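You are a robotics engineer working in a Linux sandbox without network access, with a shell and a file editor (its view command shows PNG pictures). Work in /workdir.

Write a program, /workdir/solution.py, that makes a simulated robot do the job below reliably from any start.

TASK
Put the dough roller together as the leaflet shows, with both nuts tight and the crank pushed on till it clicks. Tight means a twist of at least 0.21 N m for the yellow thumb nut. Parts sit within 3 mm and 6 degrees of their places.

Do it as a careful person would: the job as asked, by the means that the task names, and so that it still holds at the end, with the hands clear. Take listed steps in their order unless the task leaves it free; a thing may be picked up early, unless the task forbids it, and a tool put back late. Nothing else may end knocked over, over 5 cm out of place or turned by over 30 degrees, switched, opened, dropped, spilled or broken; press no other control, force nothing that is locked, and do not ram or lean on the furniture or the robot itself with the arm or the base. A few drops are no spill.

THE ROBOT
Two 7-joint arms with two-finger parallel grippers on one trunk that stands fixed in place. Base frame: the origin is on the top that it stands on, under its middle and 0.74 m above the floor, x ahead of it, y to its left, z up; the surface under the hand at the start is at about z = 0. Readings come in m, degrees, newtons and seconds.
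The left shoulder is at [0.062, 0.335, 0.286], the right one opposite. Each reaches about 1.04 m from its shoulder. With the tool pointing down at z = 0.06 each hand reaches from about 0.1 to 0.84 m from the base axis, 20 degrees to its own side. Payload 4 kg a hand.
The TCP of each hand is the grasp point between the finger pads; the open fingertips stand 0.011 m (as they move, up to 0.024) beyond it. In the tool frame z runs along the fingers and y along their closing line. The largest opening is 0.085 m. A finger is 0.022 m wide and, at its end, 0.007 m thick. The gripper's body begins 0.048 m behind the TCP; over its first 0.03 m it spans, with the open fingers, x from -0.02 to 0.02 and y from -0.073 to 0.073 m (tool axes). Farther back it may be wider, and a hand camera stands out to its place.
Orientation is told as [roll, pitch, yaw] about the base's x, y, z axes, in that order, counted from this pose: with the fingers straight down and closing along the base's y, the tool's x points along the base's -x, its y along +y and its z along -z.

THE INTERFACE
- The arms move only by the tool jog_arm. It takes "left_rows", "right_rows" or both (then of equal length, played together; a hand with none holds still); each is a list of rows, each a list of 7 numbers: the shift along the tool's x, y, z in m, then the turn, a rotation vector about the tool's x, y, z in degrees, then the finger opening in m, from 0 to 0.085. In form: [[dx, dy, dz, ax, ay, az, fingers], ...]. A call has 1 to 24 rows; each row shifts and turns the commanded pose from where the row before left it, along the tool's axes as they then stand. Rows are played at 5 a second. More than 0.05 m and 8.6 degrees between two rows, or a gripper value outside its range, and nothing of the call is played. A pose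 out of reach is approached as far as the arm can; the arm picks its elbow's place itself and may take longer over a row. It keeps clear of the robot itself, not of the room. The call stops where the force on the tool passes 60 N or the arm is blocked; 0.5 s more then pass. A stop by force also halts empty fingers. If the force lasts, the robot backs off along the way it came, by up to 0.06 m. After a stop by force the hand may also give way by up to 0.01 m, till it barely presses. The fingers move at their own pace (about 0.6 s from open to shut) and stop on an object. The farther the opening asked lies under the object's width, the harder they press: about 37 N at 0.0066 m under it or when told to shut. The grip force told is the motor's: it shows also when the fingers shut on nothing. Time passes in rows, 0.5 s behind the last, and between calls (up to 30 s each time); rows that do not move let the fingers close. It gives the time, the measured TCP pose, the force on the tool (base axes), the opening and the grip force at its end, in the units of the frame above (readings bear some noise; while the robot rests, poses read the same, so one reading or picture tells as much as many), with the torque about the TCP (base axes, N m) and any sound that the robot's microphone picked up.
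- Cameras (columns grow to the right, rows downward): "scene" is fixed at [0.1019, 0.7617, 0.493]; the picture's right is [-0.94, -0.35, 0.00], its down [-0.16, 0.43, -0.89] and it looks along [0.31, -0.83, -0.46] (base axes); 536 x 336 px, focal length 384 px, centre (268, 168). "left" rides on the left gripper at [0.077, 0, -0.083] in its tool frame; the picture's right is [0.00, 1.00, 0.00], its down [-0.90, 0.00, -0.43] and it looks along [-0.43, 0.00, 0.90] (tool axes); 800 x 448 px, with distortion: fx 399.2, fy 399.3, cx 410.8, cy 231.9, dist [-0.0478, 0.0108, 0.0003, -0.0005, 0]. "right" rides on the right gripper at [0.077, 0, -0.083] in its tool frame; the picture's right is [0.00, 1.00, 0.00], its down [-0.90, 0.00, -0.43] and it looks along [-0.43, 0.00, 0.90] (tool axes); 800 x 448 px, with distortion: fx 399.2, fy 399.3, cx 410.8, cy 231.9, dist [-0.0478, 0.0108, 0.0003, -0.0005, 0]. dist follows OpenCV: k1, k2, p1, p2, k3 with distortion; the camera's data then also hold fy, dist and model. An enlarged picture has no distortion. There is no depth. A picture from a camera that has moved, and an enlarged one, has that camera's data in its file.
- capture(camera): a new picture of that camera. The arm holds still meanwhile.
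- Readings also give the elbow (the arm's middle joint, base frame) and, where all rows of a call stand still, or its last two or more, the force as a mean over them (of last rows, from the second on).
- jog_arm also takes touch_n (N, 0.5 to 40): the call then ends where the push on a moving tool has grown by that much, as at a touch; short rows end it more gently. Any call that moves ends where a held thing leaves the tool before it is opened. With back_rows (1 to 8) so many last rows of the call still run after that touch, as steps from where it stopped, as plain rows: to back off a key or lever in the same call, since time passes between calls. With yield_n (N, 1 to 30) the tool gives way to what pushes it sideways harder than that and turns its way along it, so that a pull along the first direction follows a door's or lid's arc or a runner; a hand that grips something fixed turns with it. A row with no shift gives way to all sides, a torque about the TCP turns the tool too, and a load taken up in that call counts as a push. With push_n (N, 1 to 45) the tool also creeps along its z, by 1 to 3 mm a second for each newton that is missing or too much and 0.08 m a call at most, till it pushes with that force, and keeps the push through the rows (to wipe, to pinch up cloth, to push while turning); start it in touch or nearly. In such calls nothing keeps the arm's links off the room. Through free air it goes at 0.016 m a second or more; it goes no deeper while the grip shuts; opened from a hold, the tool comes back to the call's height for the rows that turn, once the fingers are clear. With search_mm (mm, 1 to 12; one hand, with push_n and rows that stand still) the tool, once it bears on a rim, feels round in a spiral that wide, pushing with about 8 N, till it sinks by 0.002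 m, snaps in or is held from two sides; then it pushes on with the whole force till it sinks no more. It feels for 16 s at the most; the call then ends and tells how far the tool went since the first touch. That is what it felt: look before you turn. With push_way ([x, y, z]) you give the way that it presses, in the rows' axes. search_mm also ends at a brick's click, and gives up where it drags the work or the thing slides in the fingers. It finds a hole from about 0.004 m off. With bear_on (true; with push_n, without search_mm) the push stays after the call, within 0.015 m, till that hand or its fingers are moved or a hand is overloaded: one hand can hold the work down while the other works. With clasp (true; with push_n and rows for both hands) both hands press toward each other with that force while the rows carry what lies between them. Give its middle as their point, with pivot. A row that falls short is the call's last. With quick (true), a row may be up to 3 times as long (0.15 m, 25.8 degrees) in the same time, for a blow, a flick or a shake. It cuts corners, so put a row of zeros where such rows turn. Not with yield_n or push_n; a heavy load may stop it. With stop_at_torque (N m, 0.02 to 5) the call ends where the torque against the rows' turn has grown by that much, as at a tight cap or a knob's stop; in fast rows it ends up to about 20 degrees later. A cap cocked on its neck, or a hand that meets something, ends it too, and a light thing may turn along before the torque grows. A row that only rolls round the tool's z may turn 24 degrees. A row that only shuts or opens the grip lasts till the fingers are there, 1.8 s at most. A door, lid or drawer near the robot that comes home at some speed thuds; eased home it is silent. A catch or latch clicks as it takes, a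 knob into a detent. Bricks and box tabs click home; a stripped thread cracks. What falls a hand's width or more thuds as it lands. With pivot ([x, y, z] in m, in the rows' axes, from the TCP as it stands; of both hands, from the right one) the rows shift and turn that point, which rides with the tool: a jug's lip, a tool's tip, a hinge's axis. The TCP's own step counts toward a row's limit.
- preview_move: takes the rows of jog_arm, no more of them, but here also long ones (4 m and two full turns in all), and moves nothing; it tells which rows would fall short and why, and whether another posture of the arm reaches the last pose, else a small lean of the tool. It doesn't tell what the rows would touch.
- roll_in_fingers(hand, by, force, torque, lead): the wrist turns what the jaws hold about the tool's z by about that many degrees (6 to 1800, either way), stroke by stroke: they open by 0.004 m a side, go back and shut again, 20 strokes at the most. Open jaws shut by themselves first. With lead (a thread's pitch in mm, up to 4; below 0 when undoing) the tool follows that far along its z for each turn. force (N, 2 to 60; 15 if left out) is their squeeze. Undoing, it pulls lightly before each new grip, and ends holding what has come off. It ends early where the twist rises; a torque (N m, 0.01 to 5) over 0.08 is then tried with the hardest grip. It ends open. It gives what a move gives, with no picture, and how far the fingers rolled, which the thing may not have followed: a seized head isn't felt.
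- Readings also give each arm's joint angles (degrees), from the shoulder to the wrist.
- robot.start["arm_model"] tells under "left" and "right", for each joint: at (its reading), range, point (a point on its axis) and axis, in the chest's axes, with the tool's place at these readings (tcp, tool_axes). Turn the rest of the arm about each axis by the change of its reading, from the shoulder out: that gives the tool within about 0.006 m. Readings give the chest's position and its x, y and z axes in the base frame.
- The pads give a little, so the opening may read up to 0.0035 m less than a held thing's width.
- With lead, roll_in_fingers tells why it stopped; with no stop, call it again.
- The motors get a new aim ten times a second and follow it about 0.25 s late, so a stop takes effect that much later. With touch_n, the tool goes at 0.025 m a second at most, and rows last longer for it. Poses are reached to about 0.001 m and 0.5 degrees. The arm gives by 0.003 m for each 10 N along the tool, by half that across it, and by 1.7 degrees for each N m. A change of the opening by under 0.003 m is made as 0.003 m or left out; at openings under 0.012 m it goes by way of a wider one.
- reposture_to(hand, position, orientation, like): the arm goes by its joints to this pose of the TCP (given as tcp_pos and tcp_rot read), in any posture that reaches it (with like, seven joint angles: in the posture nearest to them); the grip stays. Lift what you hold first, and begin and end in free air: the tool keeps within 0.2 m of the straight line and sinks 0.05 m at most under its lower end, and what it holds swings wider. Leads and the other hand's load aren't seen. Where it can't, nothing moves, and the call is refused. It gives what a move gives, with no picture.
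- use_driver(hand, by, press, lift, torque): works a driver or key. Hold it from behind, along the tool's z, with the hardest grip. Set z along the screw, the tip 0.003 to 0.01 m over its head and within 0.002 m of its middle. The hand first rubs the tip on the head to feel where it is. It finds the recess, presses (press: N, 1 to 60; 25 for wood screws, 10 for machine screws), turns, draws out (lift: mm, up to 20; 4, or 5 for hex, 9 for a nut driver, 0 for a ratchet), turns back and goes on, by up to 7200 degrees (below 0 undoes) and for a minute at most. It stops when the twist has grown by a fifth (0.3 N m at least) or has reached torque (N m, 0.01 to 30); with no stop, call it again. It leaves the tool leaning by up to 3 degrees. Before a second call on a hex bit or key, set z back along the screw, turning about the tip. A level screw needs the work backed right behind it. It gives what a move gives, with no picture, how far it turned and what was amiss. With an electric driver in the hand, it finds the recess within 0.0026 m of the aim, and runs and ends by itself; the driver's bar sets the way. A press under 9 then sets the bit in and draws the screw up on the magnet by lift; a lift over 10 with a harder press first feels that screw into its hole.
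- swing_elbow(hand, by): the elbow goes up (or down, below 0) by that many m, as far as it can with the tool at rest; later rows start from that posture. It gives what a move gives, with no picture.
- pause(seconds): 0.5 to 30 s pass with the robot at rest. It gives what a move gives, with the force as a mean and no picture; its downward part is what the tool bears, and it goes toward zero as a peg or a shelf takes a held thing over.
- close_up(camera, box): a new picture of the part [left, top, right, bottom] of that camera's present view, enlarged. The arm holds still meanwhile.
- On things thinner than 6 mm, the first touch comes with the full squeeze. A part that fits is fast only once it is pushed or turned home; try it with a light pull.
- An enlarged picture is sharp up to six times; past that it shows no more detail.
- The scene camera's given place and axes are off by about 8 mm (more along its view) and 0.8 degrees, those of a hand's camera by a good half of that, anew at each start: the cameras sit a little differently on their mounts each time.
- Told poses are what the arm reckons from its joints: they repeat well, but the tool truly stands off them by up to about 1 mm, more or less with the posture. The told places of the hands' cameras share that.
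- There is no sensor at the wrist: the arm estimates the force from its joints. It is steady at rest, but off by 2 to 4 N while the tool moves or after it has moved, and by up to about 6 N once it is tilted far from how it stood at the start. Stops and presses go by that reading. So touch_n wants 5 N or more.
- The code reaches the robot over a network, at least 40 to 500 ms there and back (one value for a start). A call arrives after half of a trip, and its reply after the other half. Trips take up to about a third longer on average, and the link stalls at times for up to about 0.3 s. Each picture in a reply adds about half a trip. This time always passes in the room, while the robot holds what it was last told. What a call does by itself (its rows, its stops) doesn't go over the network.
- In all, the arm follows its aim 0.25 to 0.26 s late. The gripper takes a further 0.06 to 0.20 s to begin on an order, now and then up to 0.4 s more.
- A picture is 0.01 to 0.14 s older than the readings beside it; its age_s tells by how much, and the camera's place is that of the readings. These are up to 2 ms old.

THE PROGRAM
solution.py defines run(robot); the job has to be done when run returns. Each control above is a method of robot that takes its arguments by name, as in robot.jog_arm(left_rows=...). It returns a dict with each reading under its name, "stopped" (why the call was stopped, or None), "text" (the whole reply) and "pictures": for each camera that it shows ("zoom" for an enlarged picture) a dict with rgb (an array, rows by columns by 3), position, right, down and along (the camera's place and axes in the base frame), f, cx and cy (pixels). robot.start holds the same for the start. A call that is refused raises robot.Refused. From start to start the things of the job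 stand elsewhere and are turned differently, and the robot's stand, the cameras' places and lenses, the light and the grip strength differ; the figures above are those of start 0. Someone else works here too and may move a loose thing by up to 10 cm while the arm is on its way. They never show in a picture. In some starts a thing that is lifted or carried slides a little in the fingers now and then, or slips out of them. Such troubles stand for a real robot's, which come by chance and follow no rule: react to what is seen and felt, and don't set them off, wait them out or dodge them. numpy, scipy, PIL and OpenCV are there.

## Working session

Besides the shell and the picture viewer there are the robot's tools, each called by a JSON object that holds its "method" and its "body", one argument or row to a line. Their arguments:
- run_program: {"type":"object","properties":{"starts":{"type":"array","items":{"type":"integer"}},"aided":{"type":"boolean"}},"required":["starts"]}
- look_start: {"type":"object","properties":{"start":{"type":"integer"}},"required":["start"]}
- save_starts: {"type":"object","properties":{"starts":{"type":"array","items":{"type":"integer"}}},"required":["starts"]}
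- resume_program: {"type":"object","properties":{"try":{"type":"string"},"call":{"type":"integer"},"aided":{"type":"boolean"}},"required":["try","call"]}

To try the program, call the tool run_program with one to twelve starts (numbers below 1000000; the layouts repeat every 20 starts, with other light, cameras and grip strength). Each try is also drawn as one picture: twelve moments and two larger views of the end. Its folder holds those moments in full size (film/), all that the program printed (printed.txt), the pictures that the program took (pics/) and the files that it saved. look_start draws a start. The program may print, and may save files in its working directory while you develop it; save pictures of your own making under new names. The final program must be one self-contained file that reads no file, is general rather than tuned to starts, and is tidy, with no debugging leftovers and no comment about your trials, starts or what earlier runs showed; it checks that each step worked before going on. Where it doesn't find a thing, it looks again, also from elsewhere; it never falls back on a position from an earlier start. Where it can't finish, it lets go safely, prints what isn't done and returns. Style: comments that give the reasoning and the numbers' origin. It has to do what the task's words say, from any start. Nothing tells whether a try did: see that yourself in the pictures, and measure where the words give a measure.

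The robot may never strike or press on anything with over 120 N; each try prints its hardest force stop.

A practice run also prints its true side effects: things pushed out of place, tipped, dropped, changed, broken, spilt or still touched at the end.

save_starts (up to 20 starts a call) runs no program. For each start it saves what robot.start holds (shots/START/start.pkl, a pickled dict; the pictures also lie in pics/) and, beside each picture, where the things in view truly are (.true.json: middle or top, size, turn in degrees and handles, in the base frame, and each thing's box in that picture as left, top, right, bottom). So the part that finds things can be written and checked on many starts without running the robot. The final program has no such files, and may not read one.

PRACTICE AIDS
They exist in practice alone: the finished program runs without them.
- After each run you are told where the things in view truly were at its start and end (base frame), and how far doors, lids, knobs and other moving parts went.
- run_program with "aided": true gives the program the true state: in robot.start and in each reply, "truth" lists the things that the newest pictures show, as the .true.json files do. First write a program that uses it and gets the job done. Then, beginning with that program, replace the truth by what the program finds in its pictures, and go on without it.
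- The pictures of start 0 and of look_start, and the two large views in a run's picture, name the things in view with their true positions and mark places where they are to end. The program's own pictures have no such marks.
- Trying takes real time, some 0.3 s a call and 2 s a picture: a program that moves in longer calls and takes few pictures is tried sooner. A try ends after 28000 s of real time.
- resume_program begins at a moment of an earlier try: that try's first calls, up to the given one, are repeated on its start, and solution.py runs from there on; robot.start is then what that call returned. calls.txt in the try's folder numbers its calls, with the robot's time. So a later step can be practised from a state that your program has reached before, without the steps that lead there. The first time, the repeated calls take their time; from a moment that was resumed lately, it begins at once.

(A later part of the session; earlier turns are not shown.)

```bash
cd /workdir && wc -l src/*.py tmp/tail_*.py tmp/spy.py && cat src/a_geom.py src/b_parts.py
```

```text
  174 src/a_geom.py
  235 src/b_parts.py
  281 src/c_view.py
  206 src/d_arm.py
  193 src/e_find.py
  125 src/f_cell.py
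  149 src/g_survey.py
  121 src/h_plan.py
  136 src/i_hand.py
   25 tmp/tail_a.py
   27 tmp/tail_b.py
   41 tmp/tail_survey.py
   69 tmp/spy.py
 1782 total
import collections
import functools
import itertools

import cv2
import numpy as np
from scipy.optimize import least_squares
from scipy.spatial import ConvexHull
from scipy.spatial.distance import cdist
from scipy.spatial.transform import Rotation

MM = 0.001


# ---------------------------------------------------------------- poses
# A pose is a 4 x 4 matrix from a thing's own axes to the base frame, in metres.

def shift(x=0.0, y=0.0, z=0.0):
    pose = np.eye(4)
    pose[:3, 3] = x, y, z
    return pose


def turn(x=0.0, y=0.0, z=0.0):
    """Turn by a rotation vector given in degrees."""
    pose = np.eye(4)
    pose[:3, :3] = cv2.Rodrigues(np.radians([x, y, z]).astype(float))[0]
    return pose


def inv(pose):
    back = np.eye(4)
    back[:3, :3] = pose[:3, :3].T
    back[:3, 3] = -pose[:3, :3].T @ pose[:3, 3]
    return back


def apply(pose, points):
    return np.asarray(points) @ pose[:3, :3].T + pose[:3, 3]


def rotvec(pose):
    """Rotation vector of a pose, in degrees."""
    return Rotation.from_matrix(pose[:3, :3]).as_rotvec(degrees=True)


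def nudged(pose, step):
    """The pose shifted by step[:3] (m) and turned about its own origin by step[3:] (rad), in its parent's axes."""
    out = pose.copy()
    out[:3, :3] = cv2.Rodrigues(np.asarray(step[3:], float))[0] @ pose[:3, :3]
    out[:3, 3] += step[:3]
    return out


def raised(pose, by):
    return shift(z=by) @ pose


def tilt_of(pose, axis=2):
    """Angle (degrees) between one of the pose's axes and the vertical, either way up."""
    return np.degrees(np.arccos(min(abs(pose[2, axis]), 1.0)))


def heading(pose):
    """Direction of the pose's x axis on the table, in degrees."""
    return np.degrees(np.arctan2(pose[1, 0], pose[0, 0]))


def angle_between(a, b):
    return np.degrees(np.arctan2(np.linalg.norm(np.cross(a, b)), np.dot(a, b)))


def wrap(degrees, period=360.0):
    return (degrees + period / 2) % period - period / 2


# ---------------------------------------------------------------- shapes

class Solid:
    """A convex piece: the hull of some corners, grown by a rounding radius."""

    def __init__(self, corners_mm, rounding_mm=0.0, shade=''):
        self.corners = np.asarray(corners_mm, float) * MM
        self.rounding = rounding_mm * MM
        self.shade = shade
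        normals = np.unique(np.round(ConvexHull(self.corners).equations[:, :3], 6) + 0.0, axis=0)
        if rounding_mm:
            bevels = np.array([a + b for a, b in itertools.combinations(normals, 2) if abs(a @ b) < 0.5])
            normals = np.vstack([normals, bevels / np.linalg.norm(bevels, axis=1)[:, None]])
        self.planes = np.column_stack([normals, -(self.corners @ normals.T).max(0) - self.rounding])


def box(xs, ys, zs, rounding=0.0, shade=''):
    spans = [(min(span) + rounding, max(span) - rounding) for span in (xs, ys, zs)]
    return Solid(list(itertools.product(*spans)), rounding, shade)


def slab(outline_xz, ys, rounding=0.0, shade=''):
    """A convex outline in the x-z plane, drawn out along y."""
    return Solid([(x, y, z) for x, z in outline_xz for y in ys], rounding, shade)


def circle(axis, centre, radius, sides=24):
    angles = np.arange(sides) * 2 * np.pi / sides
    points = np.tile(np.asarray(centre, float), (sides, 1))
    points[:, (axis + 1) % 3] += radius * np.cos(angles)
    points[:, (axis + 2) % 3] += radius * np.sin(angles)
    return points


def lathe(axis, centre, profile, shade=''):
    """A convex round piece; profile lists (place along the axis, radius)."""
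    # The 24 flats lie on average 0.6 % inside their corners.
    rings = [circle(axis, np.add(centre, np.eye(3)[axis] * at), radius * 1.006) for at, radius in profile]
    return Solid(np.vstack(rings), 0.0, shade)


class Shape:
    """A rigid thing: convex pieces, and the rims of holes and end faces as (axis, side it opens to, centre, radius)."""

    def __init__(self, solids, holes=()):
        self.solids = solids
        self.holes = [(np.eye(3)[axis] * side, np.array(centre) * MM, circle(axis, centre, radius) * MM)
                      for axis, side, centre, radius in holes]
        self.planes = np.vstack([solid.planes for solid in solids])
        self.first_plane = np.cumsum([0] + [len(solid.planes) for solid in solids[:-1]])
        self.shades = np.array([solid.shade for solid in solids])
        self.corners = np.vstack([solid.corners for solid in solids])
        lows = np.array([solid.corners.min(0) - solid.rounding for solid in solids])
        highs = np.array([solid.corners.max(0) + solid.rounding for solid in solids])
        self.box_middles, self.box_halves = (lows + highs) / 2, (highs - lows) / 2
        self.middle, self.half = (lows.min(0) + highs.max(0)) / 2, (highs.max(0) - lows.min(0)) / 2
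        self.radius = np.linalg.norm(self.half)

    def ray_depths(self, pose, rays):
        """For rays from the origin of the frame that pose leads to: how far along each meets each piece."""
        back = inv(pose)
        slope = (rays @ back[:3, :3].T) @ self.planes[:, :3].T
        height = self.planes[:, :3] @ back[:3, 3] + self.planes[:, 3]
        at = -height / np.where(np.abs(slope) < 1e-12, 1e-12, slope)
        enter = np.maximum.reduceat(np.where(slope < 0, at, -np.inf), self.first_plane, axis=1)
        leave = np.minimum.reduceat(np.where(slope >= 0, at, np.inf), self.first_plane, axis=1)
        return np.where((enter < leave) & (leave > 0), enter, np.inf)

    def distance(self, pose, points):
        """Each point's distance from the boxes around the pieces; below zero inside."""
        beyond = np.abs(apply(inv(pose), points)[:, None] - self.box_middles) - self.box_halves
        return (np.linalg.norm(np.maximum(beyond, 0), axis=2) + np.minimum(beyond.max(2), 0)).min(1)


# The robot's moving parts are rows of balls, (x, y, z, radius) each: their distances are quick to find.

def beads(start, end, radius):
    count = int(np.linalg.norm(np.subtract(end, start)) / radius) + 2
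    return np.column_stack([np.linspace(start, end, count), np.full(count, radius)])


def placed(pose, balls):
    return np.column_stack([apply(pose, balls[:, :3]), balls[:, 3]])


def gap_to_bodies(balls, bodies):
    """Least distance from the balls to the (shape, pose) pairs; 0.1 m stands for anything more."""
    least = 0.1
    for shape, pose in bodies:
        near = balls[np.linalg.norm(balls[:, :3] - apply(pose, shape.middle), axis=1) - balls[:, 3]
                     < shape.radius + max(least, 0)]
        if len(near):
            least = min(least, (shape.distance(pose, near[:, :3]) - near[:, 3]).min())
    return least


def gap_to_balls(balls, others):
    return (cdist(balls[:, :3], others[:, :3]) - balls[:, 3:] - others[:, 3]).min()


# ---------------------------------------------------------------- the kit
# Sizes are in mm, measured on enlarged pictures of the parts. The frame's origin is under the middle of its foot;
# its x points away from the feed table's brackets and its -y to the crank's side.

SLOT_X, SLOT_Y = 20.0, 75.4
SILL, POST_TOP, STUD_TOP = 50.0, 150.0, 168.5
STUDS = [(SLOT_X - 21.6, SLOT_Y), (SLOT_X + 21.6, -SLOT_Y)]
PEG_X, PEG_Y, BRACKET_TOP, PEG_TOP = -60.4, 40.2, 89.5, 95.5
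WHITE_HEIGHT, RED_HEIGHT, BLUE_HEIGHT = 26.6, 42.8, 29.1
PLATE_THICK, COLLAR_FACE, SHAFT_END = 5.0, -104.5, -119.4
CRANK_ARM = 49.7


def frame_shape():
    solids = [box((-80, 80), (-92, 92), (1, 14), 1.5, 'green')]
    for side, stud in zip((1, -1), STUDS):
        post, bracket = (side * (SLOT_Y - 7), side * (SLOT_Y + 7)), (side * (PEG_Y - 6), side * (PEG_Y + 6))
        solids += [box((SLOT_X - 29.7, SLOT_X + 29.7), post, (10, SILL), 1.2, 'green'),
                   box((SLOT_X - 29.7, SLOT_X - 13.6), post, (SILL - 2, POST_TOP), 1.2, 'green'),
                   box((SLOT_X + 13.6, SLOT_X + 29.7), post, (SILL - 2, POST_TOP), 1.2, 'green'),
                   lathe(2, (*stud, 0), [(POST_TOP, 4), (STUD_TOP - 2.6, 4), (STUD_TOP, 2.85)], 'steel'),
                   box((-70.3, -52.4), bracket, (10, BRACKET_TOP), 1.2, 'green'),
                   box((-70.3, -22.2), bracket, (BRACKET_TOP - 12, BRACKET_TOP), 1.2, 'green'),
                   lathe(2, (PEG_X, side * PEG_Y, 0), [(BRACKET_TOP, 4), (PEG_TOP - 2.1, 4), (PEG_TOP, 2.4)], 'steel')]
    return Shape(solids)


def block_shape(height, notch_below, notch_above, shade):
    """A core that slides between two posts, with a flange on either face and notches for the shafts."""
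    solids = []
    for half, ys in ((18, (7.8, 11.7)), (18, (-11.7, -7.8)), (13, (-7.8, 7.8))):
        corners = [(half, 2), (half, height - 2), (half - 2, height), (half - 2, 0)]
        corners += [(8.4, height), (3.5, height - 6.5)] if notch_above else [(0, height)]
        corners += [(8.4, 0), (3.5, 6.5)] if notch_below else [(0, 0)]
        solids += [slab([(side * x, z) for x, z in corners], ys, 0, shade) for side in (1, -1)]
        solids.append(box((-3.5, 3.5), ys, (6.5 * notch_below, height - 6.5 * notch_above), 0, shade))
    return Shape(solids)


def roller_shape(shade, long_stub):
    def turned(profile, shade='steel'):
        return lathe(1, (0, 0, 0), profile, shade)

    solids = [turned([(-62.2, 18), (-60.2, 20), (60.2, 20), (62.2, 18)], shade), turned([(62.2, 6), (89, 6)]),
              turned([(-62.2, 6), (-100 if long_stub else -89, 6)])]
    if long_stub:
        solids += [turned([(-100, 9), (COLLAR_FACE, 9)]), turned([(COLLAR_FACE, 6), (SHAFT_END + 2.8, 6), (SHAFT_END, 4)])]
    # A steel end face mirrors the table, so its rim shows more clearly than its outline.
    return Shape(solids, [(1, side, (0, side * 62.2, 0), 18) for side in (1, -1)])


FRAME = frame_shape()
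# The plate's rim mirrors the table, so only its top face shows an outline.
PLATE_SHAPE = Shape([box((-31, 31), (-87, 87), (PLATE_THICK - 0.3, PLATE_THICK), 0, 'steel'),
                     box((-6.5, 6.5), (-28, 28), (PLATE_THICK - 1.5, 29), 1.5, 'dark')],
                    [(2, 1, (x - SLOT_X, y, PLATE_THICK), 4.9) for x, y in STUDS])
NUT_SHAPE = Shape([lathe(2, (0, 0, 0), [(7, 14.5), (18, 14.5)], 'yellow'), lathe(2, (0, 0, 0), [(0, 9), (7, 9)], 'yellow')],
                  [(2, 1, (0, 0, 18), 4.4), (2, -1, (0, 0, 0), 4.4)])
FEED_SHAPE = Shape([box((-34, 34), (-62, 62), (0, 6), 0, 'white')]
                   + [box((-34, 28), (side * 56, side * 62), (5, 26), 0.5, 'white') for side in (1, -1)],
                   [(2, face, (-18.1, side * PEG_Y, 3 + 3 * face), 4.85) for side in (1, -1) for face in (1, -1)])
# The crank's origin is in the mouth of its hub, which opens toward +y; its arm points along -z.
CRANK_SHAPE = Shape([lathe(1, (0, 0, 0), [(0, 12), (-25, 12)], 'steel'),
                     box((-6.5, 6.5), (-25, -19.5), (-55.6, 0), 0.5, 'steel'),
                     lathe(1, (0, 0, -CRANK_ARM), [(-25, 8.9), (-31, 11.6), (-65, 11.6), (-71, 8.9)], 'dark')],
                    [(1, 1, (0, 0, 0), 8.2)])
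# The stand on which the rollers wait, 40 mm either side of its middle.
REST_AXIS = 33.5
ROLLER_REST = Shape([box((-70, 70), (side * 66, side * 85), (0, 22), 0, 'wood') for side in (1, -1)]
                    + [box((side * 56, side * 70), (-85, 85), (0, 12), 0, 'wood') for side in (1, -1)]
                    + [box((x - 14, x + 14), (y - 5, y + 5), (0, 36), 0, 'wood') for x in (40, -40) for y in (75, -75)])
# The leaflet's stand is a wedge; its origin is the middle of the sheet's lower edge, and its z runs up the sheet.
LEAFLET_LEAN = 36
LEAFLET = Shape([slab([(0, 0), (0, 326), (156, 112)], (-210, 210))])


def fingertip(opening):
    """How far the fingertips stand beyond the TCP: the fingers swing on links of 57.5 mm, 37 mm out when open."""
    return np.sqrt(0.0575 ** 2 - (opening / 2 - 0.0057) ** 2) - 0.0331


# A way to hold a part: the tool's pose in the part's axes, and the part's width between the pads.
Grip = collections.namedtuple('Grip', 'pose width')


def pinches(point, closing, width, beyond, angles=(0,), approach=(0, 0, -1)):
    """Grips across a point, with the fingertips that far beyond it, swung by these angles about the closing line."""
    grips = []
    for angle, flip in itertools.product(angles, (0, 180)):
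        pose = shift(*np.multiply(point, MM))
        pose[:3, :3] = np.column_stack([np.cross(closing, approach), closing, approach])
        grips.append(Grip(pose @ turn(y=angle) @ turn(z=flip) @ shift(z=beyond * MM - fingertip(width * MM)), width * MM))
    return grips


def lying(shape, *turns):
    """Poses of the shape on the table, turned by each of these rotation vectors."""
    poses = [turn(*vector) for vector in turns]
    return [raised(pose, -apply(pose, shape.corners)[:, 2].min()) for pose in poses]


class Kind:
    """One sort of part.

    rests: the ways it can lie on the table, from the handiest on; twins: turns that leave it looking the same;
    round_about: the axis about which any turn does so; grips: those it can be mounted with; spare_grips: those that
    serve to turn it over or move it."""

    def __init__(self, name, shape, rests, twins, grips, spare_grips=(), round_about=None):
        self.name, self.shape, self.rests, self.round_about = name, shape, rests, round_about
        self.twins = [np.eye(4)] + list(twins)
        self.grips, self.spare_grips = list(grips), list(spare_grips)
        # The shade that most of it has.
        self.shade = shape.shades[np.prod(shape.box_halves, axis=1).argmax()]
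        cells = [np.linspace(-half, half, int(half.max() / 0.01) + 2) + middle
                 for middle, half in zip(shape.box_middles, shape.box_halves)]
        spots = np.vstack([list(itertools.product(*cell.T)) for cell in cells])
        spots = spots[np.unique(np.round(spots / 0.012), axis=0, return_index=True)[1]]
        self.balls = np.column_stack([spots, np.zeros(len(spots))])

    def offset(self, pose, other):
        """How far (m) and by how much (degrees) two poses differ, leaving out turns that change nothing."""
        distance = np.linalg.norm(apply(pose, self.shape.middle) - apply(other, self.shape.middle))
        if self.round_about is None:
            return distance, min(np.linalg.norm(rotvec(inv(pose @ twin) @ other)) for twin in self.twins)
        axis = self.round_about
        return distance, min(angle_between((pose @ twin)[:3, axis], other[:3, axis]) for twin in self.twins)

    def same(self, pose, other, metres, degrees):
        distance, angle = self.offset(pose, other)
        return distance < metres and angle < degrees

    def rank(self, pose):
        """Which of its rests the pose is nearest to."""
        return int(np.argmin([min(np.linalg.norm(((pose @ twin)[2] - rest[2]) * [1, 1, 1, 10]) for twin in self.twins)
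                              for rest in self.rests]))

    def headings(self, rest):
        """The turns about the vertical worth trying for a part that lies so; long parts need finer steps."""
        upright = tilt_of(rest) < 1
        if upright and self.round_about == 2:
            return [0]
        return range(0, 180 if upright and len(self.twins) > 1 else 360, 15 if self.shape.radius < 0.06 else 8)


class Part:
    def __init__(self, kind, pose):
        self.kind, self.pose = kind, pose

    @property
    def body(self):
        return self.kind.shape, self.pose

    @property
    def middle(self):
        return apply(self.pose, self.kind.shape.middle)


X, Y, Z = np.eye(3)
LEANS = (0, 10, -10, 20, -20, 30, -30)
ALL_ROUND = range(0, 360, 15)


def block_kind(shade, height, notch_below, notch_above):
    shape = block_shape(height, notch_below, notch_above, shade)
    rests = lying(shape, (0, 0, 0), (0, 90, 0), (90, 0, 0)) + ([] if notch_below == notch_above else lying(shape, (0, 180, 0)))
    # Held by its flanges near the top, a block gets deepest into its slot before the hand meets the frame.
    grips = pinches((0, 0, height - 8), Y, 23.4, 7, LEANS)
    middle = (0, 0, height / 2)
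    spare = pinches(middle, Y, 23.4, 2, ALL_ROUND) + pinches(middle, X, 36, 1, ALL_ROUND)
    return Kind(f'{shade} block', shape, rests, [turn(z=180)], grips, spare)


def roller_kind(name, shade, long_stub):
    shape = roller_shape(shade, long_stub)
    return Kind(name, shape, [shift(z=REST_AXIS * MM), *lying(shape, (0, 0, 0))], [] if long_stub else [turn(z=180)],
                pinches((0, 0, 0), X, 40, 10, LEANS), round_about=1)


WHITE = block_kind('white', WHITE_HEIGHT, False, True)
RED = block_kind('red', RED_HEIGHT, True, True)
BLUE = block_kind('blue', BLUE_HEIGHT, True, False)
STEEL = roller_kind('steel roller', 'steel', True)
WOOD = roller_kind('wooden roller', 'wood', False)
PLATE = Kind('top plate', PLATE_SHAPE, [np.eye(4)], [turn(z=180)], pinches((0, 0, 19), X, 13, 8, LEANS),
             pinches((0, 0, 19), X, 13, 6, (40, -40, 50, -50)))
AROUND = [(np.cos(angle), np.sin(angle), 0) for angle in np.radians(range(0, 180, 30))]
NUT = Kind('thumb nut', NUT_SHAPE, lying(NUT_SHAPE, (0, 0, 0), (0, 90, 0), (0, 180, 0)),
           [turn(z=angle) for angle in range(30, 360, 30)],
           [grip for closing in AROUND for grip in pinches((0, 0, 12.5), closing, 29.5, 7)],
           [grip for closing in AROUND for grip in pinches((0, 0, 12.5), closing, 29.5, 2, ALL_ROUND)], round_about=2)
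FEED = Kind('feed table', FEED_SHAPE, [np.eye(4)], [],
            [grip for side in (1, -1) for grip in pinches((-6, side * 59, 17), Y, 6, 8, LEANS)])
# The crank is held by its hub, beside its arm, so that the push goes straight along the shaft.
CRANK = Kind('crank', CRANK_SHAPE, lying(CRANK_SHAPE, (0, -90, 0), (0, 90, 0)), [],
             [grip for up in (1, -1) for grip in pinches((0, -3.5, 0), Z * up, 24, 5, (-15, -20, -25), (-up, 0, 0))],
             [grip for up in (1, -1) for grip in pinches((0, -48, -CRANK_ARM), Z, 23.2, 7, LEANS, (-up, 0, 0))])


def at(x, y, z):
    return shift(x * MM, y * MM, z * MM)


# One of the leaflet's steps, in the frame's axes. goals: the poses that count as seated. waypoints: where, in mm from
# the seat, the part is lined up by eye; the last one lies just outside what guides it home. slide: how many mm it may
# be left to slide down its guides, where the hand cannot follow it all the way.
Step = collections.namedtuple('Step', 'kind goals waypoints slide')
WHITE_TOP = SILL + WHITE_HEIGHT
RED_TOP = WHITE_TOP + RED_HEIGHT
# A shaft of 6 mm radius lies in a notch 6.5 mm deep.
LOWER_AXIS, UPPER_AXIS = WHITE_TOP - 0.5, RED_TOP - 0.5


def from_above(kind, x, y, z, heights, slide=0):
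    return Step(kind, [at(x, y, z) @ twin for twin in kind.twins], [(0, 0, height - z) for height in heights], slide)


def block_steps(kind, z):
    return [from_above(kind, SLOT_X, side * SLOT_Y, z, (STUD_TOP + 12, POST_TOP + 4), 36) for side in (1, -1)]


STEPS = [*block_steps(WHITE, SILL),
         from_above(STEEL, SLOT_X, 0, LOWER_AXIS, (STUD_TOP + 35, LOWER_AXIS + 24), 6),
         *block_steps(RED, WHITE_TOP),
         from_above(WOOD, SLOT_X, 0, UPPER_AXIS, (STUD_TOP + 35, UPPER_AXIS + 24), 6),
         *block_steps(BLUE, RED_TOP),
         from_above(PLATE, SLOT_X, 0, POST_TOP, (STUD_TOP + 25, STUD_TOP + 4)),
         *[from_above(NUT, *stud, POST_TOP + PLATE_THICK, (STUD_TOP + 25, STUD_TOP + 5)) for stud in STUDS],
         # The feed table's far edge ends under the top plate, so it comes in from the near side.
         Step(FEED, [at(PEG_X + 18.1, 0, BRACKET_TOP)], [(-25, 0, 95), (-20, 0, 16), (0, 0, PEG_TOP + 4 - BRACKET_TOP)], 0),
         # The crank goes on with its arm about level, as it lay on the table.
         Step(CRANK, [at(SLOT_X, COLLAR_FACE, LOWER_AXIS) @ turn(y=angle) for angle in (-90, -75, 75, 90)],
              [(0, -45, 60), (0, -35, 0), (0, SHAFT_END - COLLAR_FACE - 5, 0)], 0)]
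```

```bash
cd /workdir && cat src/c_view.py src/d_arm.py
```

```text
# ---------------------------------------------------------------- fitting outlines to pictures

# How a camera differs from what is told of it: the mount's error as a pose, and a factor on the focal length.
Optics = collections.namedtuple('Optics', 'mount focal')
NOMINAL_OPTICS = Optics(np.eye(4), 1.0)


class View:
    """One picture, freed of distortion, with the camera's pose and what may hide things in it."""

    def __init__(self, picture, optics=NOMINAL_OPTICS, table_hue=None):
        self.table_hue = table_hue
        self.f, self.centre = picture['f'], np.array([picture['cx'], picture['cy']])
        rgb = np.ascontiguousarray(picture['rgb'])
        if picture.get('dist') is not None:
            lens = np.array([[self.f, 0, self.centre[0]], [0, picture['fy'], self.centre[1]], [0, 0, 1]])
            ideal = lens.copy()
            ideal[1, 1] = self.f
            maps = cv2.initUndistortRectifyMap(lens, np.asarray(picture['dist'], float), None, ideal,
                                               rgb.shape[1::-1], cv2.CV_32FC1)
            rgb = cv2.remap(rgb, *maps, cv2.INTER_CUBIC, borderMode=cv2.BORDER_REPLICATE)
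        # The told centre counts from the picture's corner, array indices from the first pixel's middle.
        self.centre = self.centre - 0.5
        self.rgb = cv2.GaussianBlur(rgb.astype(np.float32), (0, 0), 0.7)
        self.size = np.array(rgb.shape[1::-1])
        self.told = np.eye(4)
        axes = np.array([picture['right'], picture['down'], picture['along']]).T
        self.told[:3, :3] = Rotation.from_matrix(axes).as_matrix()
        self.told[:3, 3] = picture['position']
        self.told_f = self.f
        self.correct(optics)
        self.screens, self.robot = [], np.zeros((0, 4))

    def correct(self, optics):
        self.pose, self.f = self.told @ optics.mount, self.told_f * optics.focal
        self.masks = self.robot_mask = None

    def pixels(self, in_camera):
        return in_camera[..., :2] / np.maximum(in_camera[..., 2:], 1e-3) * self.f + self.centre

    def project(self, points):
        return self.pixels(apply(inv(self.pose), points))

    def rays(self, pixels):
        pixels = np.asarray(pixels, float)
        return np.concatenate([(pixels - self.centre) / self.f, np.ones(pixels.shape[:-1] + (1,))], axis=-1)

    def on_level(self, pixels, z):
        """Where the pixels' rays meet the level z."""
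        rays = self.rays(pixels) @ self.pose[:3, :3].T
        return self.pose[:3, 3] + rays * (z - self.pose[2, 3]) / np.minimum(rays[..., 2:], -1e-3)

    def inside(self, pixels, margin=0):
        return np.all((pixels >= margin) & (pixels <= self.size - 1 - margin), axis=-1)

    def faces(self, shape, pose):
        """Whether the shape lies before the camera, with its middle in the picture or nearly."""
        middle = apply(inv(self.pose) @ pose, shape.middle)
        return middle[2] > 0.7 * shape.radius and self.inside(self.pixels(middle), -40)

    def sample(self, image, pixels):
        pixels = pixels.astype(np.float32)
        return cv2.remap(image, pixels[..., 0], pixels[..., 1], cv2.INTER_LINEAR, borderMode=cv2.BORDER_REPLICATE)

    def polygons(self, shape, pose):
        """The outline, in pixels, of each piece that lies before the camera, with its shade."""
        to_camera = inv(self.pose) @ pose
        for solid in shape.solids:
            corners = apply(to_camera, solid.corners)
            corners = corners[corners[:, 2] > 0.01]
            if len(corners) > 2:
                pixels = np.clip(self.pixels(corners), -2e4, 2e4).astype(np.float32)
                yield cv2.convexHull(pixels)[:, 0], solid.shade

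    def paint(self, bodies, shades):
        """Masks of the pixels that the (shape, pose) pairs cover: with any piece, and with one of these shades."""
        polygons = [each for body in bodies for each in self.polygons(*body)]
        return (filled([polygon for polygon, _ in polygons], self.size),
                filled([polygon for polygon, shade in polygons if shade in shades], self.size))

    def behind_robot(self, in_camera, margin):
        """Which of these points (in the camera's axes) the robot hides, grown by a margin."""
        balls = placed(inv(self.pose), self.robot).astype(np.float32)
        balls = balls[balls[:, 2] > 0]
        length = np.linalg.norm(in_camera, axis=1)[:, None]
        ahead = (in_camera / length).astype(np.float32) @ balls[:, :3].T
        grazing = np.sqrt(np.maximum((balls[:, :3] ** 2).sum(1) - (balls[:, 3] + margin) ** 2, 1e-6))
        return np.any((ahead > grazing) & (ahead < length), axis=1)

    def paint_robot(self, margin):
        pixels = np.stack(np.meshgrid(*(np.arange(1.5, side, 4) for side in self.size)), -1)
        mask = self.behind_robot(self.rays(pixels).reshape(-1, 3) * 2, margin).reshape(pixels.shape[:2])
        return cv2.resize(mask.astype(np.uint8), self.size, interpolation=cv2.INTER_LINEAR)


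def filled(polygons, size):
    mask = np.zeros(size[::-1], np.uint8)
    for polygon in polygons:
        cv2.fillConvexPoly(mask, np.round(polygon * 4).astype(np.int32), 1, shift=2)
    return mask


def outline(view, shape, pose, count=300):
    """Points of the shape's visible contours (in its own axes) and their outward normals in the picture."""
    to_camera = inv(view.pose) @ pose
    loops = []
    for solid in shape.solids:
        corners = apply(to_camera, solid.corners)
        if corners[:, 2].min() > 0.005:
            order = cv2.convexHull(view.pixels(corners).astype(np.float32), returnPoints=False)[:, 0]
            loops.append((corners[order], solid.rounding, solid.shade))
    for facing, centre, rim in shape.holes:
        sight = apply(to_camera, centre)
        if to_camera[:3, :3] @ facing @ sight < -0.08 * np.linalg.norm(sight):
            loops.append((apply(to_camera, rim), 0.0, 'hole'))
    if not loops:
        return np.zeros((0, 3)), np.zeros((0, 2))
    lengths = [np.linalg.norm(np.roll(view.pixels(loop), -1, 0) - view.pixels(loop), axis=1) for loop, _, _ in loops]
    spacing = np.clip(sum(length.sum() for length in lengths) / count, 1.5, 10.0)
    points, normals, shades = [], [], []
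    for (loop, rounding, shade), length in zip(loops, lengths):
        sense = -1 if shade == 'hole' else 1
        ends = np.cumsum(length)
        at = np.arange(spacing / 2, ends[-1], spacing / 2 if sense < 0 else spacing)
        side = np.searchsorted(ends, at)
        start, end = loop[side], np.roll(loop, -1, 0)[side]
        part = (1 - (ends[side] - at) / length[side])[:, None]
        part = part * start[:, 2:] / (part * start[:, 2:] + (1 - part) * end[:, 2:])
        away = np.cross(start, end)
        away *= (-sense * np.sign(away @ loop.mean(0)) / np.linalg.norm(away, axis=1))[:, None]
        points.append(start + part * (end - start) + away * rounding)
        normals.append(away[:, :2] / np.linalg.norm(away[:, :2], axis=1)[:, None])
        shades += [shade] * len(at)
    points, normals, shades = np.vstack(points), np.vstack(normals), np.array(shades)
    keep = view.inside(view.pixels(points), 4)
    points, normals, shades = points[keep], normals[keep], shades[keep]
    if len(points):
        # A contour counts where the eye, passing just outside it, meets another colour, or the same one at least
        # 6 mm farther on: that leaves out hidden stretches and the seams between pieces.
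        pixels, depth = view.pixels(points), points[:, 2]
        met = shape.ray_depths(to_camera, view.rays(pixels + normals * (0.25 * MM * view.f / depth)[:, None]))
        keep = met.min(1) - depth > np.where(shape.shades[met.argmin(1)] == shades, 6 * MM, -0.8 * MM)
        for other, place in view.screens:
            other_pose = inv(view.pose) @ place
            centre = apply(other_pose, other.middle)
            sights = points / np.linalg.norm(points, axis=1)[:, None]
            near = np.flatnonzero(keep & (np.linalg.norm(np.cross(sights, centre), axis=1) < other.radius + 0.005))
            for offset in (-2, 2) if len(near) else ():
                rays = view.rays(pixels[near] + offset * normals[near])
                keep[near] &= other.ray_depths(other_pose, rays).min(1) > depth[near] + 1 * MM
        keep &= ~view.behind_robot(points, 0.3 * MM)
        points, normals = points[keep], normals[keep]
    return apply(inv(to_camera), points), normals


def edge_peaks(view, pixels, normals, reach):
    """The three clearest colour steps across each contour point: (offsets in pixels, clearness 0..1)."""
    offsets = np.arange(-np.ceil(reach) - 2, np.ceil(reach) + 2.1, 0.5)
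    line = pixels[:, None] + offsets[None, :, None] * normals[:, None]
    along = normals[:, None, ::-1] * [1, -1]
    colours = sum(view.sample(view.rgb, line + k * along) for k in (-1.2, 0, 1.2)) / 3

    def size_of_step(values):
        # Hue counts three times as much as brightness: shadows and rounded rims change only the latter.
        step = values[:, 4:] - values[:, :-4]
        grey = step.mean(2)
        return np.sqrt(grey ** 2 + 9 * ((step - grey[..., None]) ** 2).mean(2))

    # In logarithms a dark part's edge is as clear as a light one's, but they would pull its place to the dark side.
    strength, plain = size_of_step(np.log(colours + 40)), size_of_step(colours)
    left, mid, right = plain[:, :-2], plain[:, 1:-1], plain[:, 2:]
    peak = (mid > left) & (mid >= right)
    place = offsets[3:-3] + 0.25 * (right - left) / np.maximum(2 * mid - left - right, 1e-6)
    strength = np.where(peak, strength[:, 1:-1], 0)
    best = np.argsort(-strength, axis=1)[:, :3]
    strength = np.take_along_axis(strength, best, 1)
    return np.take_along_axis(place, best, 1), strength ** 2 / (strength ** 2 + 0.1 ** 2)


class Match:
    """A shape's contour points in one view, with the picture's edges near them."""

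    def __init__(self, view, shape, pose, reach, count=300):
        self.view = view
        self.points, self.normals = outline(view, shape, pose, count)
        self.places = self.clearness = np.zeros((0, 3))
        if len(self.points):
            pixels = view.project(apply(pose, self.points))
            offsets, self.clearness = edge_peaks(view, pixels, self.normals, reach)
            self.places = np.where(self.clearness > 0, offsets, 1e3) + (pixels * self.normals).sum(1)[:, None]

    def misfit(self, pose, scale):
        """Each point's distance (px) to its likeliest edge, and how much that edge is believed."""
        gaps = self.places - (self.view.project(apply(pose, self.points)) * self.normals).sum(1)[:, None]
        belief = self.clearness / (1 + (gaps / scale) ** 2) ** 2
        best = belief.argmax(1)[:, None]
        return np.take_along_axis(gaps, best, 1)[:, 0], np.take_along_axis(belief, best, 1)[:, 0]

    def gradient(self, pose):
        """Change of each point's place along its normal (px) with a nudge of the pose."""
        points = apply(pose, self.points)
        local = apply(inv(self.view.pose), points)
        pull = np.column_stack([self.normals, -(self.normals * local[:, :2]).sum(1) / local[:, 2]])
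        pull = (pull * (self.view.f / local[:, 2:])) @ self.view.pose[:3, :3].T
        return np.hstack([pull, np.cross(points - pose[:3, 3], pull)])


def fit(views, shape, pose, slack, reach_mm, count=300):
    """Slide the shape till its contours lie on the pictures' edges.

    slack holds how far the pose is expected to be off, as a 6 x n matrix whose columns are nudges of one standard
    deviation; reach_mm is how far edges are first looked for. Returns the pose and the share of the contour (0..1)
    that lies on a clear edge."""
    start, weights = pose, np.zeros(slack.shape[1])
    per_mm = [view.f * MM / max(apply(inv(view.pose) @ pose, shape.middle)[2], 0.03) for view in views]
    reaches = [reach_mm]
    while reaches[-1] * max(per_mm) > 3:
        reaches.append(reaches[-1] / 2)
    for reach in reaches + reaches[-1:]:
        spans = [max(reach * k, 2.5) for k in per_mm]
        matches = [Match(view, shape, pose, span, count) for view, span in zip(views, spans)]
        if sum(len(match.points) for match in matches) < 12:
            return pose, 0.0
        for narrowing in (0.7, 0.5, 0.35, 0.35):
            normal, pull = np.eye(len(weights)), -weights
            for match, span in zip(matches, spans):
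                gaps, belief = match.misfit(pose, span * narrowing)
                rows = match.gradient(pose) @ slack
                # Neighbouring points err together, so each counts as if it were as uncertain as the search is wide.
                weighted = rows * (belief / (0.6 * span) ** 2)[:, None]
                normal, pull = normal + weighted.T @ rows, pull + weighted.T @ gaps
            weights = weights + np.linalg.solve(normal, pull)
            pose = nudged(start, slack @ weights)
    belief = np.concatenate([match.misfit(pose, max(1.5, 0.5 * k))[1] for match, k in zip(matches, per_mm)])
    return pose, float(belief.mean())


def spread(xy_mm=0.0, z_mm=0.0, tilt=0.0, yaw=0.0):
    """Slack for fit: level shift, height, tilt and turn about the vertical (degrees)."""
    return np.diag([xy_mm * MM, xy_mm * MM, z_mm * MM, *np.radians([tilt, tilt, yaw])])


def calibrate(views, shape, poses):
    """A hand camera's true optics, from views in which a standing shape has been fitted one by one.

    Only with the true mount and focal length does the shape stand at one place in all of them. Returns the optics,
    that place, and how far (mm) each view still disagrees."""
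    start = shift(*poses[0][:2, 3]) @ turn(z=heading(poses[0]))
    # Standard deviations: the mount is told to be off by some 5 mm and 0.5 degrees and each pose of the arm by up to
    # 1 mm; the shape stands level at z = 0.
    expected = np.r_[[5 * MM] * 3, np.radians([0.5] * 3), 0.005, 0.05, 0.05, 0.7 * MM, np.radians([0.1, 0.1, 10]),
                     np.tile(np.r_[[0.4 * MM] * 3, np.radians([0.08] * 3)], len(views))]

    def arrange(x):
        x = x * expected
        optics = Optics(nudged(np.eye(4), x[:6]), 1 + x[6])
        for view in views:
            view.correct(optics)
        place = nudged(start, x[7:13])
        return optics, place, [nudged(view.pose, slip) @ inv(view.pose) @ place
                               for view, slip in zip(views, x[13:].reshape(-1, 6))]

    def across(match, pose):
        return (match.view.project(apply(pose, match.points)) * match.normals).sum(1)

    x = np.zeros(len(expected))
    for _ in range(2):
        matches = [Match(view, shape, pose, 3) for view, pose in zip(views, poses)]
        misfits = [match.misfit(pose, 1.5) for match, pose in zip(matches, poses)]
        targets = [across(match, pose) + gaps for match, pose, (gaps, _) in zip(matches, poses, misfits)]

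        def errors(x):
            each = zip(matches, arrange(x)[2], targets, misfits)
            return np.concatenate([x] + [(across(match, pose) - target) * np.sqrt(belief) / 1.5
                                         for match, pose, target, (_, belief) in each])

        x = least_squares(errors, x, max_nfev=12).x
        optics, place, poses = arrange(x)
    return optics, place, np.array([np.linalg.norm(pose[:3, 3] - place[:3, 3]) / MM for pose in poses])


# ---------------------------------------------------------------- the arms

class Trouble(Exception):
    """Something did not go as meant."""


WIDE = 0.085
# The tool's pose at orientation [0, 0, 0], and the hand camera's in the tool's axes.
TOOL_DOWN = np.diag([-1.0, 1.0, -1.0, 1.0])
CAMERA_LEAN = 25.5
CAMERA = shift(0.077, 0, -0.083) @ turn(y=-CAMERA_LEAN) @ turn(z=90)
PICTURE_SIZE = np.array([800, 448])


@functools.cache
def hand_balls(opening_mm):
    """The gripper and its camera in the tool's axes. The links' sizes (mm) are those of a Robotiq 2F-85."""
    inner, tip = opening_mm / 2, fingertip(opening_mm * MM) / MM
    hinge = np.array([inner + 7.5, tip - 44.5])
    knuckle, pivot = hinge + [18, -6.5], np.array([30.6, -83])
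    swing = np.radians(-7.4 + 46 * (85 - opening_mm) / 85)
    crank = pivot + 31.8 * np.array([np.cos(swing), np.sin(swing)])
    links = [((inner + 3.7, tip - 3.7), (inner + 3.7, tip - 34), 3.7, (-7.5, 0, 7.5)),
             ((inner + 6.5, tip - 22), hinge + [2, 0], 6, (-5, 5)), (hinge, knuckle, 7, (-7, 7)),
             (knuckle, crank, 8, (-6, 6)), (crank, pivot, 9, (-5, 5)), (hinge, (13.2, -77), 7, (-13, 0, 13))]
    balls = [beads((x, side * start[0], start[1]), (x, side * end[0], end[1]), radius)
             for start, end, radius, xs in links for x in xs for side in (1, -1)]
    balls += [beads((0, -22, -82), (0, 22, -82), 21), beads((0, -8, -115), (0, 8, -115), 38),
              beads((50, 0, -110), (78, 0, -95), 20), beads((60, -30, -147), (60, 30, -147), 20), [[-38, 0, -99, 23]]]
    return np.vstack(balls) * MM


def vantage(point, distance, azimuth, elevation):
    """The tool's pose at which its camera looks at the point from that far, along that bearing and so steeply down."""
    pose = turn(z=azimuth) @ turn(y=elevation + CAMERA_LEAN - 90) @ TOOL_DOWN
    return shift(*(point - apply(pose @ CAMERA, [0, 0, distance]))) @ pose


class Arm:
    """One arm with its hand and camera. It is always used with joint 3 at zero: that keeps the elbow up, over the
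    table and away from the walls."""

    # Some degrees inside the joints' ranges; beyond about 130 degrees of joint 7 the arm swings its elbow out.
    LOWEST = np.array([-165, -110, -90, 12, -90, -110, -132])
    HIGHEST = np.array([165, 110, 90, 141, 90, 113, 132])

    def __init__(self, cell, name):
        self.cell, self.name, self.side = cell, name, 1 if name == 'left' else -1
        start = cell.robot.start
        model = start['arm_model'][name]
        self.pivots = np.add(model['point'], start['chest position'])
        self.axes, self.model_joints = np.array(model['axis']), np.array(model['at'])
        self.model_tool = shift(*np.add(model['tcp'], start['chest position']))
        self.model_tool[:3, :3] = Rotation.from_matrix(np.array(model['tool_axes']).T).as_matrix()
        # With all joints at zero the arm stands straight up, which shows its lengths and each joint's sense.
        pivots, axes, tool = self.chain(np.zeros(7))
        self.senses = np.sign(axes.sum(1))
        self.shoulder = np.append(pivots[0, :2], pivots[1, 2])
        self.lengths = np.diff([*pivots[1::2, 2], tool[2, 3]])
        self.straight = tool[:3, :3]
        self.lens = start['pictures'][name]
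        self.optics, self.table_hue = NOMINAL_OPTICS, None
        # The opening last asked of the fingers.
        self.order = WIDE
        # What the hand carries, and that part's pose in the tool's axes.
        self.load = self.held = None
        self.park_at(self.shoulder[1])

    def park_at(self, y):
        """Where the hand waits: well above the things on the table, with joint 7 near the middle of its range."""
        self.park = shift(0.30, y, 0.40) @ turn(z=180) @ TOOL_DOWN

    def reading(self, what):
        return np.array(self.cell.reading[f'{self.name}_{what}'])

    @property
    def pose(self):
        pose = shift(*self.reading('tcp_pos'))
        pose[:3, :3] = Rotation.from_euler('xyz', self.reading('tcp_rot'), degrees=True).as_matrix()
        return pose @ TOOL_DOWN

    @property
    def joints(self):
        return self.reading('joint angles')

    @property
    def opening(self):
        return float(np.clip(self.reading('grip_width'), 0, WIDE))

    def chain(self, joints):
        """The joints' pivots and axes, and the tool's pose."""
        pose, pivots, axes = np.eye(4), [], []
        for pivot, axis, angle in zip(self.pivots, self.axes, joints - self.model_joints):
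            pivots.append(apply(pose, pivot))
            axes.append(pose[:3, :3] @ axis)
            link = turn(*axis * angle)
            link[:3, 3] = pivot - link[:3, :3] @ pivot
            pose = pose @ link
        return np.array(pivots), np.array(axes), pose @ self.model_tool

    def solve(self, pose):
        """Joint angles for the tool's pose, or None where it is out of reach."""
        upper, fore, hand = self.lengths
        x, y, z = apply(pose, [0, 0, -hand]) - self.shoulder
        cosine = (x * x + y * y + z * z - upper ** 2 - fore ** 2) / (2 * upper * fore)
        if abs(cosine) > 1:
            return None
        bend = np.arccos(cosine)
        lift = np.arctan2(np.hypot(x, y), z) - np.arctan2(fore * np.sin(bend), upper + fore * cosine)
        bearing = np.arctan2(y, x)
        forearm = turn(z=np.degrees(bearing)) @ turn(y=np.degrees(lift + bend))
        wrist = forearm[:3, :3].T @ pose[:3, :3] @ self.straight.T
        way = 1 if wrist[0, 2] >= 0 else -1
        angles = [bearing, lift, 0, bend, np.arctan2(way * wrist[1, 2], way * wrist[0, 2]),
                  way * np.arccos(np.clip(wrist[2, 2], -1, 1)), np.arctan2(way * wrist[2, 1], -way * wrist[2, 0])]
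        joints = np.degrees(angles) * self.senses
        return joints if np.all((joints >= self.LOWEST) & (joints <= self.HIGHEST)) else None

    def balls(self, joints, opening=None, tool=None):
        """The arm in three lots: its column and upper arm, its forearm and wrist, its hand."""
        pivots, _, reckoned = self.chain(joints)
        tool = reckoned if tool is None else tool
        shoulder, elbow, wrist = self.shoulder, pivots[3], pivots[5]
        near = np.vstack([beads(shoulder * [1, 1, 0], shoulder, 0.05), beads(shoulder, elbow, 0.05), [[*shoulder, 0.07]]])
        far = np.vstack([[[*elbow, 0.07], [*wrist, 0.06]], beads(elbow, wrist, 0.045),
                         beads(wrist, apply(tool, [0, 0, -0.16]), 0.044)])
        return near, far, placed(tool, hand_balls(round((self.opening if opening is None else opening) / MM)))

    def outline_balls(self):
        """The whole arm as it stands now."""
        return np.vstack(self.balls(self.joints, tool=self.pose))

    # ---- moving

    def jog(self, rows, **how):
        """Play the rows; tells whether they ran to their end."""
        for first in range(0, len(rows), 24):
            if self.cell.act('jog_arm', **{f'{self.name}_rows': rows[first:first + 24]}, **how)['stopped']:
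                return False
        return True

    def rows(self, target, step):
        """Rows along the straight line to the target, each of this length and 8 degrees at the most."""
        start = self.pose
        way, twist = target[:3, 3] - start[:3, 3], rotvec(inv(start) @ target)
        count = int(max(np.linalg.norm(way) / step, np.linalg.norm(twist) / 8)) + 1
        return [[*map(float, way / count @ (start @ turn(*twist * k / count))[:3, :3]), *map(float, twist / count),
                 self.order] for k in range(count)]

    def line(self, target, step=0.025):
        """A straight move through free air."""
        if not self.jog(self.rows(target, step)) or np.linalg.norm(self.pose[:3, 3] - target[:3, 3]) > 0.006:
            raise Trouble(f"the {self.name} hand stopped short: {self.cell.reading['stopped']}")

    def home_in(self, target):
        """A short exact move. Friction leaves the hand up to a millimetre off its aim, so the rest is made up for."""
        for _ in range(4):
            if np.linalg.norm(self.pose[:3, 3] - target[:3, 3]) < 0.55 * MM:
                break
            self.line(target, 0.01)

    def feel(self, target, newtons=8, step=0.004):
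        """A slow straight move that ends at a touch; tells whether it got there without one."""
        return self.jog(self.rows(target, step), touch_n=newtons)

    def hold_still(self, rows=1, **how):
        return self.jog([[0, 0, 0, 0, 0, 0, self.order]] * rows, **how)

    def work_in(self, way, newtons):
        """Push along that way (base axes) and feel round in a spiral till what is held sinks in."""
        self.hold_still(push_n=newtons, search_mm=3, push_way=(way @ self.pose[:3, :3]).tolist())

    def set_opening(self, opening):
        self.order = float(np.clip(opening, 0, WIDE))
        self.hold_still(2)

    def swing(self, target):
        """Go by the joints, each turning evenly to its angle for the target."""
        orientation = Rotation.from_matrix((target @ TOOL_DOWN)[:3, :3]).as_euler('xyz', degrees=True)
        reply = self.cell.act('reposture_to', hand=self.name, position=target[:3, 3].tolist(),
                              orientation=orientation.tolist(), like=self.solve(target).tolist())
        if np.linalg.norm(self.pose[:3, 3] - target[:3, 3]) > 0.01:
            raise Trouble(f"the {self.name} arm stopped on its way: {reply['stopped']}")

    # ---- looking

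    def look(self, points=None):
        """A picture from the hand's camera; given points, one enlarged to hold them."""
        self.cell.settle()
        if points is None:
            picture = self.cell.robot.capture(camera=self.name)['pictures'][self.name]
        else:
            local = apply(inv(self.pose @ CAMERA @ self.optics.mount), points)
            pixels = local[:, :2] / np.maximum(local[:, 2:], 0.02) * self.lens['f'] + [self.lens['cx'], self.lens['cy']]
            low, high = np.clip([pixels.min(0), pixels.max(0)], 0, PICTURE_SIZE)
            half = PICTURE_SIZE / 2 * np.clip(((high - low) / PICTURE_SIZE).max(), 1 / 6, 1)
            middle = np.clip((low + high) / 2, half, PICTURE_SIZE - half)
            window = [int(round(edge)) for edge in (*middle - half, *middle + half)]
            picture = self.cell.robot.close_up(camera=self.name, box=window)['pictures']['zoom']
        view = View(picture, self.optics, self.table_hue)
        view.robot = np.vstack([arm.outline_balls() for arm in self.cell.arms])
        # The camera's own housing is behind its lens.
        view.robot = view.robot[np.linalg.norm(view.robot[:, :3] - view.told[:3, 3], axis=1) > view.robot[:, 3] + 0.02]
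        return view
```

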